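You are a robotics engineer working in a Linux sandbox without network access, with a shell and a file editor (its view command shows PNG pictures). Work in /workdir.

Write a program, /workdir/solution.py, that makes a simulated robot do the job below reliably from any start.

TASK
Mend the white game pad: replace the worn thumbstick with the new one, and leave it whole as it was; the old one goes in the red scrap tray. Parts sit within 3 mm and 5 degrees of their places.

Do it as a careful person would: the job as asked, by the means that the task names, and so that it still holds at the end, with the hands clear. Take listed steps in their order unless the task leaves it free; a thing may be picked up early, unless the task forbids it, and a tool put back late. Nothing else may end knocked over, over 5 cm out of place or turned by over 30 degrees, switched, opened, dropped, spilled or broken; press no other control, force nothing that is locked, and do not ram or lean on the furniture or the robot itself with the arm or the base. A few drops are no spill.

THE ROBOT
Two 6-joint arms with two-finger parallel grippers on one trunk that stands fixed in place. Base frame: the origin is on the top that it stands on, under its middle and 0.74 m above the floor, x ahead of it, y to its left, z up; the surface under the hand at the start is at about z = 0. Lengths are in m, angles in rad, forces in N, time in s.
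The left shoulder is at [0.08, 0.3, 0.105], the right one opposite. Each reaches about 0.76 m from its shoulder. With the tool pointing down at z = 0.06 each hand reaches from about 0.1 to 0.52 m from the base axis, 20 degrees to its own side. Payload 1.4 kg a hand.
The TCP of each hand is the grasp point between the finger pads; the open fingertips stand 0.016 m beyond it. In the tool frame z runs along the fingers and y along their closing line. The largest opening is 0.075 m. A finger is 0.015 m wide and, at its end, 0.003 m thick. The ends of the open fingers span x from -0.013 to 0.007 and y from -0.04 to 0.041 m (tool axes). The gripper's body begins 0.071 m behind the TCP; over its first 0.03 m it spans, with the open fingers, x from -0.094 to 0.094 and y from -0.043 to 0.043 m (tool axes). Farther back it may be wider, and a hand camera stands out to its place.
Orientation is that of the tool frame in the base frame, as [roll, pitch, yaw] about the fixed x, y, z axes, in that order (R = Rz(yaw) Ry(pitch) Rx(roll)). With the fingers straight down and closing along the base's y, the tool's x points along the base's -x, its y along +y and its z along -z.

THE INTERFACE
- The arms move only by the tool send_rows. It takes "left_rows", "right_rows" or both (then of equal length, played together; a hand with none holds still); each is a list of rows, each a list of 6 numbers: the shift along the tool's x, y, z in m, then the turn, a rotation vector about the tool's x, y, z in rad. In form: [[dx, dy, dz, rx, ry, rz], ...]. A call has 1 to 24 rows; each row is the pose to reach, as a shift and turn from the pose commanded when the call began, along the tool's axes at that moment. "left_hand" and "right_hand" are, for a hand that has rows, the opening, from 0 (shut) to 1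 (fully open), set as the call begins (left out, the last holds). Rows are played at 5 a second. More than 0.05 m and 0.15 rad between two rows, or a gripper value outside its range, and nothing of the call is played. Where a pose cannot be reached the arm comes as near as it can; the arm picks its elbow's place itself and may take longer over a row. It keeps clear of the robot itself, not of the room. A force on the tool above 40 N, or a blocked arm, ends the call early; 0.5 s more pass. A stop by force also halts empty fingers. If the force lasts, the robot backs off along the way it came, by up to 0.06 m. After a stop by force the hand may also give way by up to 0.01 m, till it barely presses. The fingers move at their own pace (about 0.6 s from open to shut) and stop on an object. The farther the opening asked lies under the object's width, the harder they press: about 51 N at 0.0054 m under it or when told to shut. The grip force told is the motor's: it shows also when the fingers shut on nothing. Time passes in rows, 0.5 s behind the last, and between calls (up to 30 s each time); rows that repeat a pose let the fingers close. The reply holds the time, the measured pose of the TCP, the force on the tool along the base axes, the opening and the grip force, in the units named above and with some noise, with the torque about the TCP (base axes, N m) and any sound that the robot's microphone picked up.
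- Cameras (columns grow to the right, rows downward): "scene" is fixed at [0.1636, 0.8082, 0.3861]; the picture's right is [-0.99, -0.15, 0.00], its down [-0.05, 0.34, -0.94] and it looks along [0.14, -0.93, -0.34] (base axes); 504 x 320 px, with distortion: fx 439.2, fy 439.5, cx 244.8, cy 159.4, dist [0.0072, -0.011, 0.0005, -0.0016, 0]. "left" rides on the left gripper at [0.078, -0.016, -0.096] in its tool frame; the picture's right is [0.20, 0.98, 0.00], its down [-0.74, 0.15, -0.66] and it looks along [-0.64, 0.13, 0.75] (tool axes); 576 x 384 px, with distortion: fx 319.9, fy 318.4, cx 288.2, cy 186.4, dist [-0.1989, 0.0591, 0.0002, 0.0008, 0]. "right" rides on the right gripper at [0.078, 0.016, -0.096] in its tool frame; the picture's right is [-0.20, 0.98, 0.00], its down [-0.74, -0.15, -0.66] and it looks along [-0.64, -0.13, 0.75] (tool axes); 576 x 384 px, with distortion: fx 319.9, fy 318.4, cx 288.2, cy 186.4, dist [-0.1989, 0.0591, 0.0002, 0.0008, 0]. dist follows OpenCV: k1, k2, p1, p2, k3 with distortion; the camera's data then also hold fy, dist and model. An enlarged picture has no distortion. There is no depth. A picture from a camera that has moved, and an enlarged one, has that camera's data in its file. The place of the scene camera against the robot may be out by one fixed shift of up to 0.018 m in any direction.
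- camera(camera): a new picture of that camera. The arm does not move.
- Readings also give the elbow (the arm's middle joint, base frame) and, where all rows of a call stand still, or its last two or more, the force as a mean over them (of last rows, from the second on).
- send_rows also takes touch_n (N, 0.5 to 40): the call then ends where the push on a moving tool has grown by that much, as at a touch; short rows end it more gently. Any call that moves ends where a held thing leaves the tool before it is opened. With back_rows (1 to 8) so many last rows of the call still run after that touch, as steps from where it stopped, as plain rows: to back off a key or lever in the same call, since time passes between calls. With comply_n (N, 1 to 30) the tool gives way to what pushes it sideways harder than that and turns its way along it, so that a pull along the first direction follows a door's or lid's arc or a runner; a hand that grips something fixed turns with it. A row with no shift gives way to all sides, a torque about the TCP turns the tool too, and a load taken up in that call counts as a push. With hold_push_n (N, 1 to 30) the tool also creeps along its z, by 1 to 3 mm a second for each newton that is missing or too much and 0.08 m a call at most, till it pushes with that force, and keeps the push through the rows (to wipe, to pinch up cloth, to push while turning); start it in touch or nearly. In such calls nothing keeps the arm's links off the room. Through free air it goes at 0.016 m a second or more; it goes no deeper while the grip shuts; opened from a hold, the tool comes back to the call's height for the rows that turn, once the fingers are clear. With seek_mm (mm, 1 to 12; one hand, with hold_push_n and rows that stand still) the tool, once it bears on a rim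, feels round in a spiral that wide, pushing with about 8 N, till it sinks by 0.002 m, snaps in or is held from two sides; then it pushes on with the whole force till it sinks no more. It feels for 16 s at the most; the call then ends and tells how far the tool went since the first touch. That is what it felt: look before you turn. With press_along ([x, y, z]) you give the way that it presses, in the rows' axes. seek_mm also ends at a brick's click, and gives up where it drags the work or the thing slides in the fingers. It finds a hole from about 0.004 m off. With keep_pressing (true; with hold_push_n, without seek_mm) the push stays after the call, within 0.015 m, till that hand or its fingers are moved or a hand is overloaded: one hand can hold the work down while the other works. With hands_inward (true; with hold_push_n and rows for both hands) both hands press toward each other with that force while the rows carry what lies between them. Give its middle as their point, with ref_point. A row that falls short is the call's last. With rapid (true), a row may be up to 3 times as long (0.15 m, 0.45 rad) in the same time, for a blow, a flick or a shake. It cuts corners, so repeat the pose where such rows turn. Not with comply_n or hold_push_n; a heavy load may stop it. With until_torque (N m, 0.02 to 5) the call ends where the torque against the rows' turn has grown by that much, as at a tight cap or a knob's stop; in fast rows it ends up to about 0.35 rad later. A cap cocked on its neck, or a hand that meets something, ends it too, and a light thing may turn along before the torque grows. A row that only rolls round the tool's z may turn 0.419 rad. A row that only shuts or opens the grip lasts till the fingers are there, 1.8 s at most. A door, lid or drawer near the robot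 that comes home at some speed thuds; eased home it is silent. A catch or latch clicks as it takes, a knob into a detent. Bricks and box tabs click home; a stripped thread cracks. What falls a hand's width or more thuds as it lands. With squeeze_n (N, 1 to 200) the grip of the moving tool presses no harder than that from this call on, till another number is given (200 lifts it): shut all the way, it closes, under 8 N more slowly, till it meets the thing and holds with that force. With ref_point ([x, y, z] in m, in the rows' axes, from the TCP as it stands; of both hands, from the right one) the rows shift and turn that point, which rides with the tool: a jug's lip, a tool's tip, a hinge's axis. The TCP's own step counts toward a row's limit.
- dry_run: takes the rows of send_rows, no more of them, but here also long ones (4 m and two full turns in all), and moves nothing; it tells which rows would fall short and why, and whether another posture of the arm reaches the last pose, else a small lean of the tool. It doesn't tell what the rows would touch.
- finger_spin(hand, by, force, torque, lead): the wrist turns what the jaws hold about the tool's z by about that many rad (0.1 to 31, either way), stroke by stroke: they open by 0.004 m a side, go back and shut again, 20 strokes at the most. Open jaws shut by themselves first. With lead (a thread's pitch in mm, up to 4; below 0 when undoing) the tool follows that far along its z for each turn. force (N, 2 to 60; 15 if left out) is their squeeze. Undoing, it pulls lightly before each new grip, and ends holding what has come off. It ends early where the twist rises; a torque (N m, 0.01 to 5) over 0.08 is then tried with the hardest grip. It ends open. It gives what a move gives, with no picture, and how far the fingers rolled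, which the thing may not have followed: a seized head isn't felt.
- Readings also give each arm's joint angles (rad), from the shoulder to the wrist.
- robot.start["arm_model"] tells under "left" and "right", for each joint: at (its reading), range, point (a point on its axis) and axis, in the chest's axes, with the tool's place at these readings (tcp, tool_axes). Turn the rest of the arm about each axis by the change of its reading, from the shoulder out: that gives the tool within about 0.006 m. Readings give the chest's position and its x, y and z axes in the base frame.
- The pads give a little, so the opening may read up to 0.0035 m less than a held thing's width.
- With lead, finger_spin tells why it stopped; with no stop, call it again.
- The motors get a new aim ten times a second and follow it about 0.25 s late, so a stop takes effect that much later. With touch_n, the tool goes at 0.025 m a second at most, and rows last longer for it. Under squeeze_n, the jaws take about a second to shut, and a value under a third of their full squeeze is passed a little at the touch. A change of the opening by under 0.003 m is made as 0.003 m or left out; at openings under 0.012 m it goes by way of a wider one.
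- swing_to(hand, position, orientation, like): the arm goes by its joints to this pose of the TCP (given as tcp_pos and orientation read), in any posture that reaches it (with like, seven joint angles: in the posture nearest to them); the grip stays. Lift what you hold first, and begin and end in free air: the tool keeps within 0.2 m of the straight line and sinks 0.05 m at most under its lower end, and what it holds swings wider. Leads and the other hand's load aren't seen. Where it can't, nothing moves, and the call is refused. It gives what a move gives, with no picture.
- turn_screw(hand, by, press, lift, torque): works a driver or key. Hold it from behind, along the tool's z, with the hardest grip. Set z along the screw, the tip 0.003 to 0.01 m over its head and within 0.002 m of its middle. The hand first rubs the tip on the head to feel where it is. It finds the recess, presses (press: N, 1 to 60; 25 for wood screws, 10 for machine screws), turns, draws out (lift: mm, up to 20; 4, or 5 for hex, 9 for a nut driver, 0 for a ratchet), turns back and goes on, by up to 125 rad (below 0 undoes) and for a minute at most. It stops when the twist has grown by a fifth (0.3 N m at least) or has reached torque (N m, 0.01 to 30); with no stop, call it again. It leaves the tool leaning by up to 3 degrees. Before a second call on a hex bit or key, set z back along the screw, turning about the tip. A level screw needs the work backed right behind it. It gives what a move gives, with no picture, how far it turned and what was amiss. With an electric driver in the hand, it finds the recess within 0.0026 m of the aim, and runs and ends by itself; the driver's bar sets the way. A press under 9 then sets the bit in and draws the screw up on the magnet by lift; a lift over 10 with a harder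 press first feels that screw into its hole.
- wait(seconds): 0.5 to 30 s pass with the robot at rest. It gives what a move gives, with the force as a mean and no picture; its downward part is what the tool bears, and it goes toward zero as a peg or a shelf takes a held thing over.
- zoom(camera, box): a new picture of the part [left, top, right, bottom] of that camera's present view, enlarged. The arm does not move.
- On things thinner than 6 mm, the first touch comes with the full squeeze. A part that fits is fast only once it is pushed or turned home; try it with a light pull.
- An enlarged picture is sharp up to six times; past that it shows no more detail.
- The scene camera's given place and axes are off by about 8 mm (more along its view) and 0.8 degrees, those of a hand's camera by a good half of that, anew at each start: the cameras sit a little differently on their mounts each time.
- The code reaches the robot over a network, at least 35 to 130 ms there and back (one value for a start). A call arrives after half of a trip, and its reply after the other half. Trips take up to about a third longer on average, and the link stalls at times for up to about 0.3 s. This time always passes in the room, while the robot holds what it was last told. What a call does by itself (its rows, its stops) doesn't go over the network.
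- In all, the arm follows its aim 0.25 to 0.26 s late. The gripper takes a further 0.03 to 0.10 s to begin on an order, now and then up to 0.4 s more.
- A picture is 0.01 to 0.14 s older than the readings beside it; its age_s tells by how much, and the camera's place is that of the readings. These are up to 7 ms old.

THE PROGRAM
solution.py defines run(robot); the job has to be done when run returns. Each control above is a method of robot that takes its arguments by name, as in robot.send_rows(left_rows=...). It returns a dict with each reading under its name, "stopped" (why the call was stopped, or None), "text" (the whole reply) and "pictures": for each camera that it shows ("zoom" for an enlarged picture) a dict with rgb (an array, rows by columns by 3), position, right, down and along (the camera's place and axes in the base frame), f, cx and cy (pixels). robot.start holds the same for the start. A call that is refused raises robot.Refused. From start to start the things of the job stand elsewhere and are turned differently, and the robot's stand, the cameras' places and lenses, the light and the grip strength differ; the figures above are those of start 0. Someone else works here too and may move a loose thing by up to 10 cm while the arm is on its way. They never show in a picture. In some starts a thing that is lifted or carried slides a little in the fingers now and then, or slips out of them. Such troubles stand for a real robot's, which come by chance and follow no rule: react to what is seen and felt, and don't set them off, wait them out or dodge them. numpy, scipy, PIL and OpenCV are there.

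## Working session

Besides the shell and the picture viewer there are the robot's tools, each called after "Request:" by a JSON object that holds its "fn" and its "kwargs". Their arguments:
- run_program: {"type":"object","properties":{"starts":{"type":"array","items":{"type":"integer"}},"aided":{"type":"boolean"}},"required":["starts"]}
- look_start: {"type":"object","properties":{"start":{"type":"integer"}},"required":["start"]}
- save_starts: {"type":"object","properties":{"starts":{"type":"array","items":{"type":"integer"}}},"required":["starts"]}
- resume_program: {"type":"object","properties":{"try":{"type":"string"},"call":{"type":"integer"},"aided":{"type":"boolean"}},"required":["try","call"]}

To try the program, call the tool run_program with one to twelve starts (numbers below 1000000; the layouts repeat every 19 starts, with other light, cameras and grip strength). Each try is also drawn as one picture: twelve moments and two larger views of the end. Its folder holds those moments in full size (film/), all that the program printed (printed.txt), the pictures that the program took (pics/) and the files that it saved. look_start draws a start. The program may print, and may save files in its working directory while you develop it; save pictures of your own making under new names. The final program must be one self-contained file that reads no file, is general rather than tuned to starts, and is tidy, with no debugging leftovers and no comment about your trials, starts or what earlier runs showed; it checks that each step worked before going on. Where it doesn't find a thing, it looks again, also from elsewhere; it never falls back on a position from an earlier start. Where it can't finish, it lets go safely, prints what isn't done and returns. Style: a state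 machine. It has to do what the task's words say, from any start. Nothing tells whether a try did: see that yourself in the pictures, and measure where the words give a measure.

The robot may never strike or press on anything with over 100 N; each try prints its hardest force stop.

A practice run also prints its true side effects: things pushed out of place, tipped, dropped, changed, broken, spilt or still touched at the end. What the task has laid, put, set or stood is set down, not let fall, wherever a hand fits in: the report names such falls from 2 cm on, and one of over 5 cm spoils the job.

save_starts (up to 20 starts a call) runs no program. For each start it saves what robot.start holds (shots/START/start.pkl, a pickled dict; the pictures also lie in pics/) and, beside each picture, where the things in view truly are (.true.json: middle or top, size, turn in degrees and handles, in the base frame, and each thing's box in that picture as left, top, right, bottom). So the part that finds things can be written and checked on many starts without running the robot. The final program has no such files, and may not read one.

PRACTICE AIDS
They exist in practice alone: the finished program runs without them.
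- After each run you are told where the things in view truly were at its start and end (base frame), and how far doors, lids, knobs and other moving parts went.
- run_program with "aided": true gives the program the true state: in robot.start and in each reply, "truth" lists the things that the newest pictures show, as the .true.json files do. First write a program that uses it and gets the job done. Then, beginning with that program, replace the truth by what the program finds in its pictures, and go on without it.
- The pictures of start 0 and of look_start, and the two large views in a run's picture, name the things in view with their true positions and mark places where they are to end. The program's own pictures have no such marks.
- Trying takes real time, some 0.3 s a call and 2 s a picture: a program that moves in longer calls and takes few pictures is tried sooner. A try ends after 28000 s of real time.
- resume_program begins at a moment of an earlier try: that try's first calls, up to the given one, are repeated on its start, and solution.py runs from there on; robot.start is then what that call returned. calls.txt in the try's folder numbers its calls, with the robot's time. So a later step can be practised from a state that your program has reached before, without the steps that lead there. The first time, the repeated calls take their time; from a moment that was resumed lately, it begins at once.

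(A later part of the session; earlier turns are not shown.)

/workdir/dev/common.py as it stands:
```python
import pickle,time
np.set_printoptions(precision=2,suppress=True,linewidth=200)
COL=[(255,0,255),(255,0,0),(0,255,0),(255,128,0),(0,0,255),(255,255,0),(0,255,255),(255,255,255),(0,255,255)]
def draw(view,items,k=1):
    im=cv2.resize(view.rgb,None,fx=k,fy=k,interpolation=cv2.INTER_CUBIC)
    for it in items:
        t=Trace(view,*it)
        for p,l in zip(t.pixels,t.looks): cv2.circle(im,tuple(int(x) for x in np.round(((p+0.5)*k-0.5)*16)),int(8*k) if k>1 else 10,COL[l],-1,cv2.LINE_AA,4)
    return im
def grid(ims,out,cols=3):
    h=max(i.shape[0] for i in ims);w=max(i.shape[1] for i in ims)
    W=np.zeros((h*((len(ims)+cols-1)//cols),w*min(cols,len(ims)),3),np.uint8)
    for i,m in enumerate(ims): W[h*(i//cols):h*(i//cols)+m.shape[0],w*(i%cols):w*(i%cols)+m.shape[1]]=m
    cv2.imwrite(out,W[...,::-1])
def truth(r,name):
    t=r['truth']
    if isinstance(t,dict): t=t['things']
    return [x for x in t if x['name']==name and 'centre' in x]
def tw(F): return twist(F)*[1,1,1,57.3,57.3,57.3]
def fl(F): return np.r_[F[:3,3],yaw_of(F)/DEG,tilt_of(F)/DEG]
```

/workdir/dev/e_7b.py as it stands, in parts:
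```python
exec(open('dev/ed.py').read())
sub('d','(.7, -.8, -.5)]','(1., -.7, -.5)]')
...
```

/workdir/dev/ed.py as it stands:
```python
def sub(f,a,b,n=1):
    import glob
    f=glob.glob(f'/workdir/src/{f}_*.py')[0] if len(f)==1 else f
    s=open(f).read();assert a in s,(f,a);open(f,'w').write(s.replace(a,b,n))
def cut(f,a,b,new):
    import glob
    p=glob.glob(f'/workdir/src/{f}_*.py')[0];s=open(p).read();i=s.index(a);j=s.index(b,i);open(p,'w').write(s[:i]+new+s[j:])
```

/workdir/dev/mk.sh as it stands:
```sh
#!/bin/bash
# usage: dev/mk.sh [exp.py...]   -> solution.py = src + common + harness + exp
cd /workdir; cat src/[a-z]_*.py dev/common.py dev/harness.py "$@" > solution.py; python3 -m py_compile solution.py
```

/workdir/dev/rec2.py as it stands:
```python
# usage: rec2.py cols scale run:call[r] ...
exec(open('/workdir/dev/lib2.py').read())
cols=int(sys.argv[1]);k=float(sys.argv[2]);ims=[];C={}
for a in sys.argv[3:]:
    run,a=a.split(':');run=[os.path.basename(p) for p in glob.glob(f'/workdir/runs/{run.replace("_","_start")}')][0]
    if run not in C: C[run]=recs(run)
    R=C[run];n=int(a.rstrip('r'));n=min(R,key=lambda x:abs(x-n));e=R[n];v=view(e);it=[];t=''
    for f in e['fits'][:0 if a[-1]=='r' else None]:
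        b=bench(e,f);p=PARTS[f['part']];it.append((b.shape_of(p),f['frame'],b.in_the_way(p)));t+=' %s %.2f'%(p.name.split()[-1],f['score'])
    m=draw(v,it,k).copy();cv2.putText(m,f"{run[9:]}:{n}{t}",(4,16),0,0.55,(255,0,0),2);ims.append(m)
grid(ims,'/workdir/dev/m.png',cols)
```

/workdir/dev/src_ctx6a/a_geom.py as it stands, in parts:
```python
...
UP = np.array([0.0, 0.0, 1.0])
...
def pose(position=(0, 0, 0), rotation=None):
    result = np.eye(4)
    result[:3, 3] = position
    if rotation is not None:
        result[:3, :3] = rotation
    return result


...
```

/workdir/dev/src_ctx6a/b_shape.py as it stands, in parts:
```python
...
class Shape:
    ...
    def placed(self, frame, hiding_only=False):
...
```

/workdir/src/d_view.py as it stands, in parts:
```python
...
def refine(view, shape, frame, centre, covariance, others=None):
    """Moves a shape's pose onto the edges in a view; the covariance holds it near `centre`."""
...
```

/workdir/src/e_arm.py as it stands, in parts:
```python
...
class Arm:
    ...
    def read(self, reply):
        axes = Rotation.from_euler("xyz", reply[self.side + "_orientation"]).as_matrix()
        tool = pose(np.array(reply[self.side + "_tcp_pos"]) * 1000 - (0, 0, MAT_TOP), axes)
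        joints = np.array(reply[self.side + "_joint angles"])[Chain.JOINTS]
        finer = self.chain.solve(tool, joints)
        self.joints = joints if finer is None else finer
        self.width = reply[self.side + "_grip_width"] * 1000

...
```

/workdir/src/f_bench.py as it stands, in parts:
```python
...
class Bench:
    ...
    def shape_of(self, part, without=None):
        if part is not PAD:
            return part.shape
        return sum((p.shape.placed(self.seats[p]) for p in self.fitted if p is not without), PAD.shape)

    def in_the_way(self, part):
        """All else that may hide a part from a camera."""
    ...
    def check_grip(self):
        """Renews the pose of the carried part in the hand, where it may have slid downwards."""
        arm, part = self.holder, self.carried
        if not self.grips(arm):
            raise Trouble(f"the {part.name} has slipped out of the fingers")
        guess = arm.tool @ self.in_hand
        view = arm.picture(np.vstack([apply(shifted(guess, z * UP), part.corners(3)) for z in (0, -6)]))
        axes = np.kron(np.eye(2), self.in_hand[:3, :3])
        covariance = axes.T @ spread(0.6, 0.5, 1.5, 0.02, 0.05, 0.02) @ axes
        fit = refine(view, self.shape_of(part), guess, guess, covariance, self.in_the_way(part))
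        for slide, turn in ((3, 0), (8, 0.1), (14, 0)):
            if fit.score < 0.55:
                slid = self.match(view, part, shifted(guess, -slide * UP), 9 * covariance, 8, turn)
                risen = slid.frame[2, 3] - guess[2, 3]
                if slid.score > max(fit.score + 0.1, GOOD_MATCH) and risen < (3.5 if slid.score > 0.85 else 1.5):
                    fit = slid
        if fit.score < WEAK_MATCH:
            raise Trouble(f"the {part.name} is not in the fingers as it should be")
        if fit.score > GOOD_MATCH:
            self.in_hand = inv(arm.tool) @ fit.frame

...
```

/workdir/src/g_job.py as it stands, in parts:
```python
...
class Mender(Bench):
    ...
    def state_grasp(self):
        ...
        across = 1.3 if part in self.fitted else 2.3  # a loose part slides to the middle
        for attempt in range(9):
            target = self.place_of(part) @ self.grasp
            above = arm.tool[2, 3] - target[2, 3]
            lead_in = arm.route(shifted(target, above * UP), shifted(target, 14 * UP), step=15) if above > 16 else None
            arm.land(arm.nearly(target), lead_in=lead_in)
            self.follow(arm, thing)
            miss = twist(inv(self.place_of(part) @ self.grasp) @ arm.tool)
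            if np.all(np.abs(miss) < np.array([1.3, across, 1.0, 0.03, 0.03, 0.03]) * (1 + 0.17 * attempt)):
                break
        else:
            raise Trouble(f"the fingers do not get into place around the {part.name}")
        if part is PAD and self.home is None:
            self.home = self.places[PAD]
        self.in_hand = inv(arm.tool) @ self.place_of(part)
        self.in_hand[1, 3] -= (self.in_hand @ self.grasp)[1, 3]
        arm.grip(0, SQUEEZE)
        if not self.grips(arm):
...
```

View /workdir/dev/m.png

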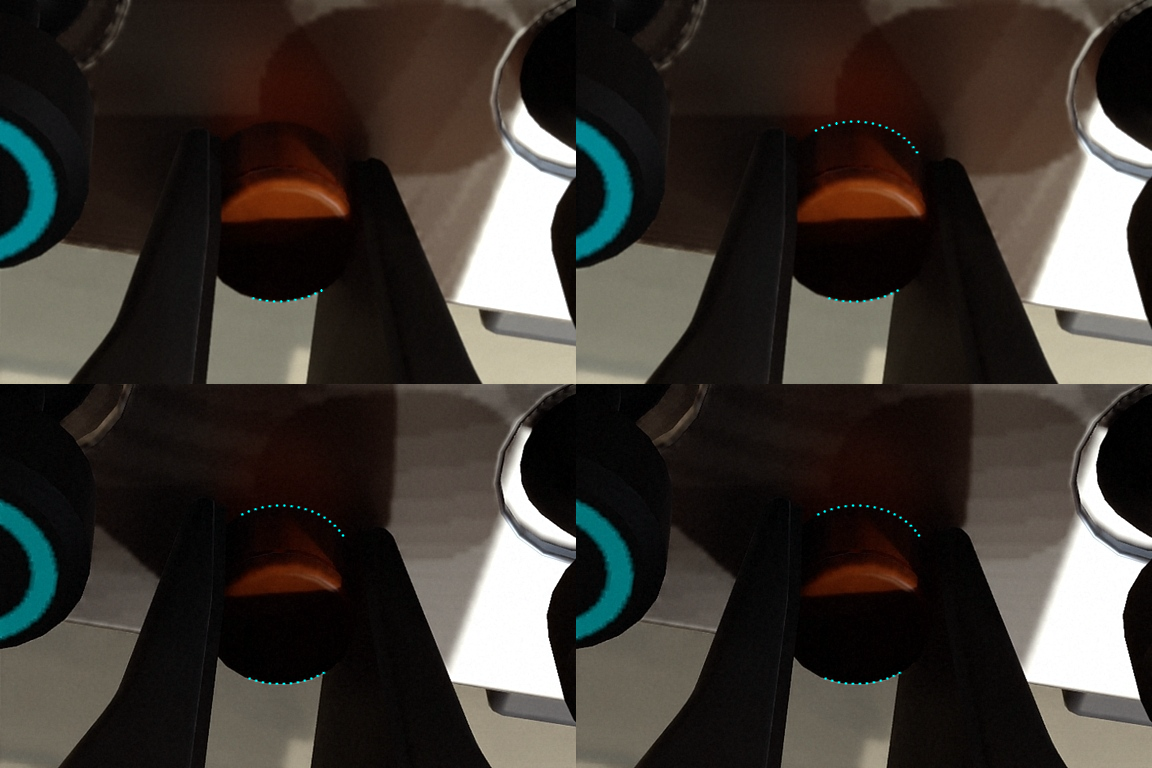

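```bash
cd /workdir && grep -n "Trouble" -B45 -A16 runs/049_start43/log.txt | cut -d- -f2- | sed 's/  */ /g' | cut -c1-150
```

```text
 MEASURE [ 1.1 0.3 8.9 -0.2 -1.2 -0.2]
 from z 68.1
 dip 11.6 z 57.5 [-3.2 1.6 4.1]
 INHAND thumbstick 0.62 [ 0. 0.1 -0.1 0.1 0.2 -0.1]
 #276 l pad 0.78 len 50 d [-0.5 0.1 -0.8 -0. 0.2 -0. ]
 MEASURE [ 0.4 0.4 -1.1 0.1 0.4 -0.3]
[276] RELEASE ('new thumbstick', 'onto its seat') t=476 real=693
 strain left 0 [-0. 0.6 0.2 0. 0.1 -0.2] [ 0.1 -0.6 1.2]
 grip (31.999999999999996,) w 31.6
[280] INSPECT ('new thumbstick', 'onto its seat') t=482 real=699
 #281 l pad 0.74 len 81 d [-0.9 0.5 -0.2 -0.1 0.1 0. ]
 #282 l thumbstick 0.72 len 86 d [ 0.1 0.4 -0.3 0.2 -0.1 -0.4]
 OFF new thumbstick [ 0.4 -0.3 0.5]
[282] NEXT ('new thumbstick', 'onto its seat') t=482 real=701
PRINT Done: new thumbstick onto its seat
[282] PLAN ('sound thumbstick', 'checked') t=482 real=701
[282] REVIEW ('sound thumbstick', 'checked') t=482 real=701
 #285 l pad 0.71 len 74 d [ 0.4 -0. 0.7 -0.2 -0.3 -0.1]
 #286 l thumbstick 0.73 len 86 d [ 0.2 -0.3 -0.5 0.2 -0.1 0.2]
 OFF sound thumbstick [ 0.3 -0.5 0.3]
[286] NEXT ('sound thumbstick', 'checked') t=487 real=705
PRINT Done: sound thumbstick checked
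[286] PLAN ('stick bracket', 'onto its seat') t=487 real=705
 way left [382. 296. 0. -35. 0.] -> [321. 70. 19. -36. 0.] True
[286] FIND ('stick bracket', 'onto its seat') t=487 real=705
 #288 l bracket 0.77 len 100 d [ 0.3 1.7 -4.8 -0.1 -0.1 -0.4]
[288] GRASP ('stick bracket', 'onto its seat') t=492 real=708
 land [ 1. 0.2 -2.7 0. 0.3 -0.2] lead [-10. 29. 9. -24. -24. -14.]
 #290 l bracket 0.68 len 100 d [ 1.3 -0.1 0.5 0.4 -0.2 0.1]
 land [ 0. -0.6 -2.4 0.1 -0.1 0. ] lead [-10. 31. 11. -28. -23. -14.]
 #292 l bracket 0.68 len 100 d [ 0.1 0.1 0.1 0.1 -0. -0. ]
 land [-0.1 0.4 -2.2 -0.1 -0.2 -0.2] lead [-10. 33. 12. -29. -23. -15.]
 #294 l bracket 0.69 len 100 d [-0. 0.1 -0.3 0.1 0. 0.1]
 land [-1. 0.7 -2.7 -0.2 -0.3 0. ] lead [-10. 35. 14. -31. -23. -14.]
 #296 l bracket 0.69 len 100 d [ 0. -0.2 -0. 0.1 0. -0.1]
 land [-1.5 -0. -2.7 -0.2 -0.1 -0. ] lead [-11. 36. 19. -34. -23. -16.]
 #298 l bracket 0.68 len 100 d [ 0.1 0.2 0.2 0.1 -0. 0. ]
 land [-1. 0.7 -2.3 -0.1 0. 0. ] lead [-11. 36. 23. -39. -24. -16.]
 #300 l bracket 0.67 len 100 d [-0.1 -0.1 -0.3 0. 0. -0. ]
 land [-1.6 -0.9 -2.3 0.4 -0.7 -0.2] lead [-10. 39. 24. -39. -19. -17.]
 #302 l bracket 0.70 len 100 d [-0.1 0.2 -0. 0. 0. 0.1]
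 land [-2.2 -0.8 -2.4 0.2 -0.3 -0. ] lead [-11. 39. 29. -43. -16. -18.]
 #304 l bracket 0.67 len 100 d [-0.1 -0.2 0. 0. -0. -0. ]
 land [-0.3 1.6 -2.8 -0.6 -0.4 0. ] lead [-11. 44. 28. -41. -19. -18.]
 #306 l bracket 0.70 len 100 d [ 0.2 0. -0.2 0. 0. -0.1]
341:PRINT Trouble in state 'grasp': the fingers do not get into place around the stick bracket
[306] RECOVER ('stick bracket', 'onto its seat') t=519 real=743
 grip (74,) w 73.4
[309] LOCATE ('stick bracket', 'onto its seat') t=524 real=748
 #311 l pad 0.59 len 55 d [-3. -3.6 1.5 -0.1 -0.1 0.4]
 PORE #312 0.74 [379.7 296.9 -2.9 -35.2 0.6] 0.45 [378.5 298.2 15. -34.7 38.1] 0.22 [380.9 297.6 24.8 -35. 6.1]
 PORE #313 0.67 [379.7 296.3 -4. -35.2 1.2]
 PORE #313 0.67 [379.7 296.3 -4. -35.2 1.3]
 ASKEW #313 0.67 [377.8 297.2 0.6 -35.2 1.3] d [-1.7 -0.9 3.4 -0.7 0.3 -0. ]
 PORE #314 0.68 [379.7 296.1 -4.6 -35.3 1.1]
 PORE #314 0.68 [379.7 296.1 -4.6 -35.3 1. ]
 ASKEW #314 0.68 [377.6 297.1 0.4 -35.3 1.1] d [ -9.1 -0.5 -11.5 2.3 38.2 -0.2]
 #315 l bracket 0.64 len 100 d [ 2. 0.4 -4. -0.6 -0.3 0.2]
[315] PLAN ('stick bracket', 'aside') t=526 real=814
[315] NEXT ('stick bracket', 'aside') t=526 real=814
PRINT Done: stick bracket aside
[315] PLAN ('sound thumbstick', 'checked') t=526 real=814
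```

```bash
cd /workdir && python3 dev/rec2.py 2 1.3 049_43:292 049_43:292r 049_43:315 049_43:315r; python3 dev/lg.py 049_start43 315 365 -v | cut -c1-120 | grep -v "PLAN\|NEXT\|PRINT Done" | tail -48; grep calib runs/049_start43/log.txt
```

```text
#324 l bracket 0.74 len 100 d [7.1 3.5 -3.7 -0.1 0. 0.]
[324] GRASP t=579
land [-1. -0.9 -1.9 -0.2 0.1 -0.1] lead [-13. 35. 27. -36. -20. -20.]
#326 l bracket 0.68 len 100 d [1.4 0.1 -0.1 0.4 -0.4 0.1]
land [1.6 0.8 -2.1 -0. -0.1 0.2] lead [-11. 38. 26. -38. -20. -16.]
#328 l bracket 0.71 len 100 d [0.2 -0.3 -0.3 0.1 -0. -0.1]
land [-1.3 2.6 -2.6 -0.2 -0.5 0.1] lead [-9. 39. 30. -39. -19. -14.]
#330 l bracket 0.69 len 100 d [-0.2 0.5 0.1 0.1 -0. 0.1]
land [0.4 0.4 -2.3 0. -0. -0.3] lead [-7. 40. 33. -43. -19. -15.]
#332 l bracket 0.70 len 100 d [0.1 -0.2 -0.2 0. 0. 0.1]
land [-0.1 -0.1 -2.5 -0.1 -0.2 0.] lead [-8. 43. 34. -46. -19. -15.]
#334 l bracket 0.69 len 100 d [0. -0.2 0. 0.1 -0. -0.2]
land [0. -0.8 -2.5 -0.1 -0. -0.1] lead [-9. 46. 35. -48. -20. -17.]
#336 l bracket 0.69 len 100 d [0. 0.1 -0.1 0.1 0. 0.1]
land [-0.1 -0.8 -2.5 0. -0.2 0.2] lead [-9. 49. 35. -51. -19. -16.]
#338 l bracket 0.71 len 100 d [0. -0. -0. 0. 0. 0.]
land [-0.6 0.8 -2.8 -0.3 -0.2 0.] lead [-10. 51. 37. -53. -20. -16.]
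#340 l bracket 0.69 len 100 d [-0.2 -0.1 0. 0. -0. -0.1]
land [-2.5 -0.4 -2.1 0.3 -0.7 -0.] lead [-9. 53. 40. -53. -16. -16.]
#342 l bracket 0.71 len 100 d [0.1 0.1 -0.3 0. 0. 0.]
grip (0, 45) w 42.9
[344] CARRY t=612
#348 l pad 0.64 len 47 d [-3.4 1.1 4.4 -0.1 0.4 0.1]
INHAND bracket 0.76 [-0.4 0. 0.8 0.1 0.5 -0.2]
[349] FIT t=619
land [1.7 1.6 16.2 -0.5 1.2 -0.] lead [-9. 46. 33. -46. -19. -16.]
land [1.4 0.7 12.5 -0.2 1. 0.1] lead [-9. 39. 26. -40. -20. -15.]
land [2. 0.2 4.4 -0.3 0.4 0.1] lead [-10. 39. 19. -35. -22. -16.]
land [1. -0. 8.2 -0. 0.6 0.3] lead [-11. 34. 13. -28. -22. -14.]
land [0.1 -0.6 2.2 0. 0.2 -0.] lead [-11. 32. 12. -26. -22. -15.]
land [-1.1 -0.1 2.9 -0. -0. -0.1] lead [-11. 29. 10. -22. -22. -15.]
land [0.7 0.4 1.4 0.1 0.2 -0.] lead [-11. 29. 8. -21. -21. -15.]
INHAND bracket 0.68 [-0.1 -0. 0.2 0.1 0.2 0.]
#358 l pad 0.75 len 44 d [0.5 -0.7 0.5 -0.4 0. 0.2]
MEASURE [-0.6 0.6 31.5 0.3 -0.6 -0.1]
land [-0.3 -0.4 0.3 -0.1 -0.1 -0.] lead [-11. 29. 8. -20. -22. -16.]
INHAND bracket 0.66 [-0. -0. 0.1 -0.1 0.1 -0.]
#361 l pad 0.73 len 44 d [-0.3 -0.2 -0.1 -0. 0.1 -0.1]
MEASURE [1.4 -0.4 33.2 -0. -1. 0.1]
from z 70.3
dip 17.3 z 51.6 [-0.7 -0.3 2.5]
INHAND bracket 0.80 [0.4 -0. -0.1 -0.2 0.5 0.1]
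#364 l pad 0.74 len 47 d [0.2 -0. -0.2 0. 0. -0.]
MEASURE [-1.5 0.3 14.8 -0. 2.5 -0.1]
land [1.3 0.9 1.4 0.2 0.3 0.3] lead [-10. 28. 5. -20. -20. -12.]
land [-0.6 0. -0.6 0. -0.3 0.] lead [-10. 30. 4. -18. -20. -12.]
land [-0.1 -0.3 -1.1 -0.2 0. 0.1] lead [-11. 30. 7. -20. -22. -12.]
INHAND bracket 0.78 [0. -0. 0. -0.1 -0. -0.1]
   calib #2 left 0.88 [-0.4  0.1  2.6 -0.  -0.   0. ]
   calib #4 right 0.89 [-3.3  3.9 -3.1 -0.1 -0.   0.1]
```

View /workdir/dev/m.png

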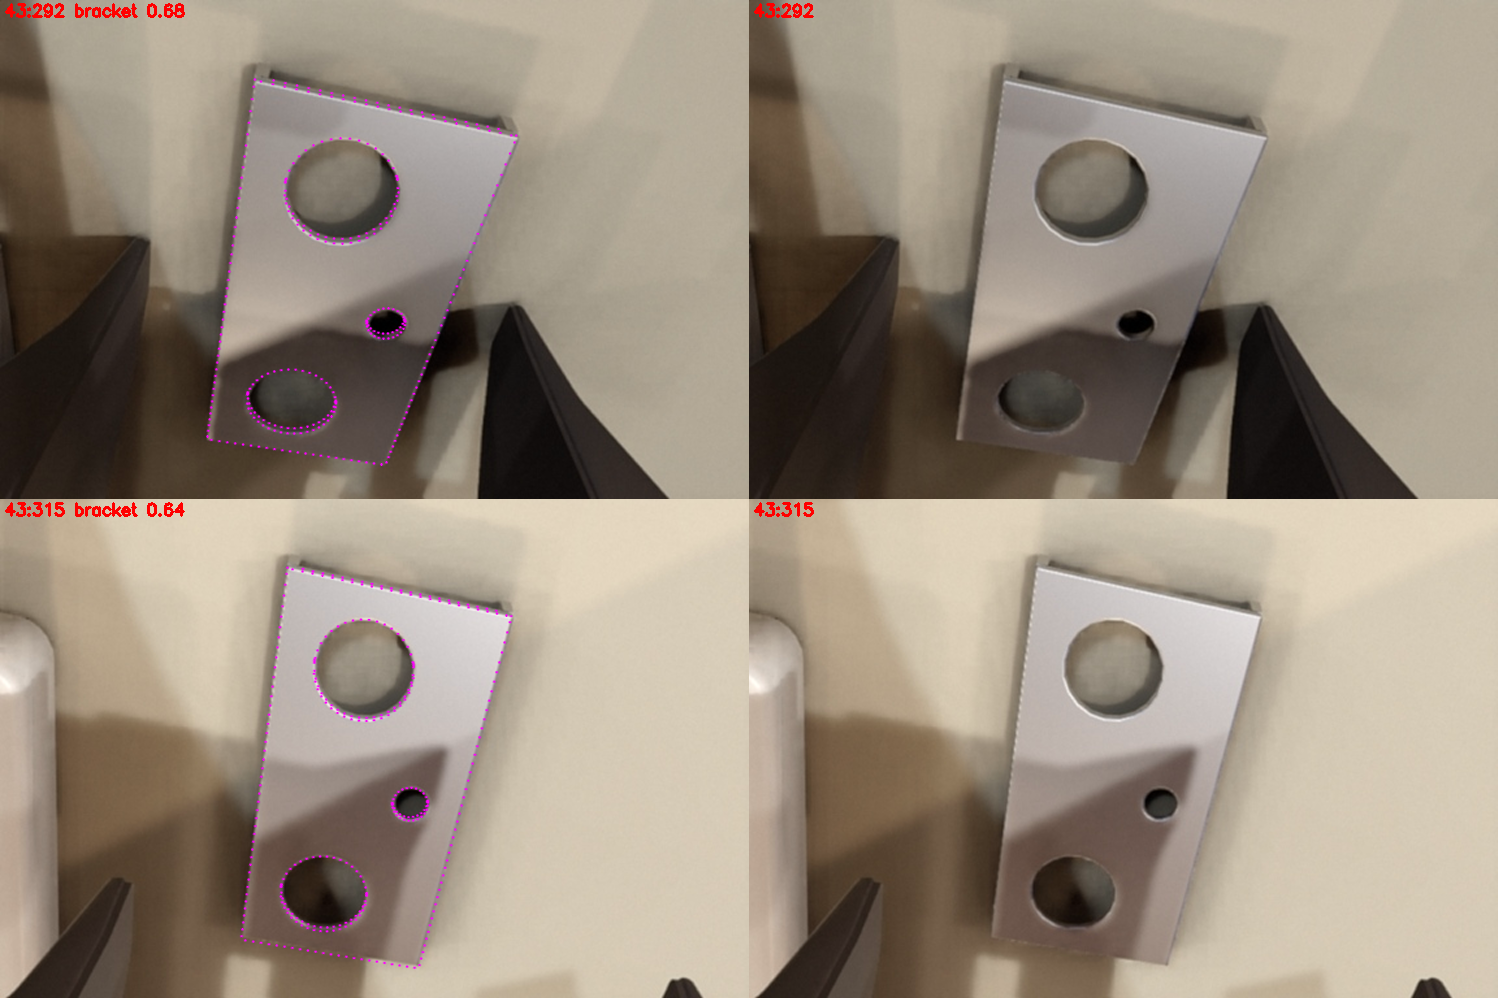

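```bash
cd /workdir && cat > dev/e_8a.py <<'E'
exec(open('dev/ed.py').read())
sub('g','''            if np.all(np.abs(miss) < np.array([1.3, across, 1.0, 0.03, 0.03, 0.03]) * (1 + 0.17 * attempt)):
''','''            miss[2] -= np.clip(miss[2], -min(1.3 * attempt, 2.0), 0)  # the fingertips may bear on what is below
            if np.all(np.abs(miss) < np.array([1.3, across, 1.0, 0.03, 0.03, 0.03]) * (1 + 0.17 * attempt)):
''')
sub('f','''        fit = refine(view, self.shape_of(part), guess, guess, covariance, self.in_the_way(part))
        for slide''','''        others = self.in_the_way(part).placed(pose(-1.5 * UP))  # so that its seat does not seem to swallow it
        fit = refine(view, self.shape_of(part), guess, guess, covariance, others)
        for slide''')
E
python3 dev/e_8a.py && dev/mk.sh
```

```text
(no output)
```

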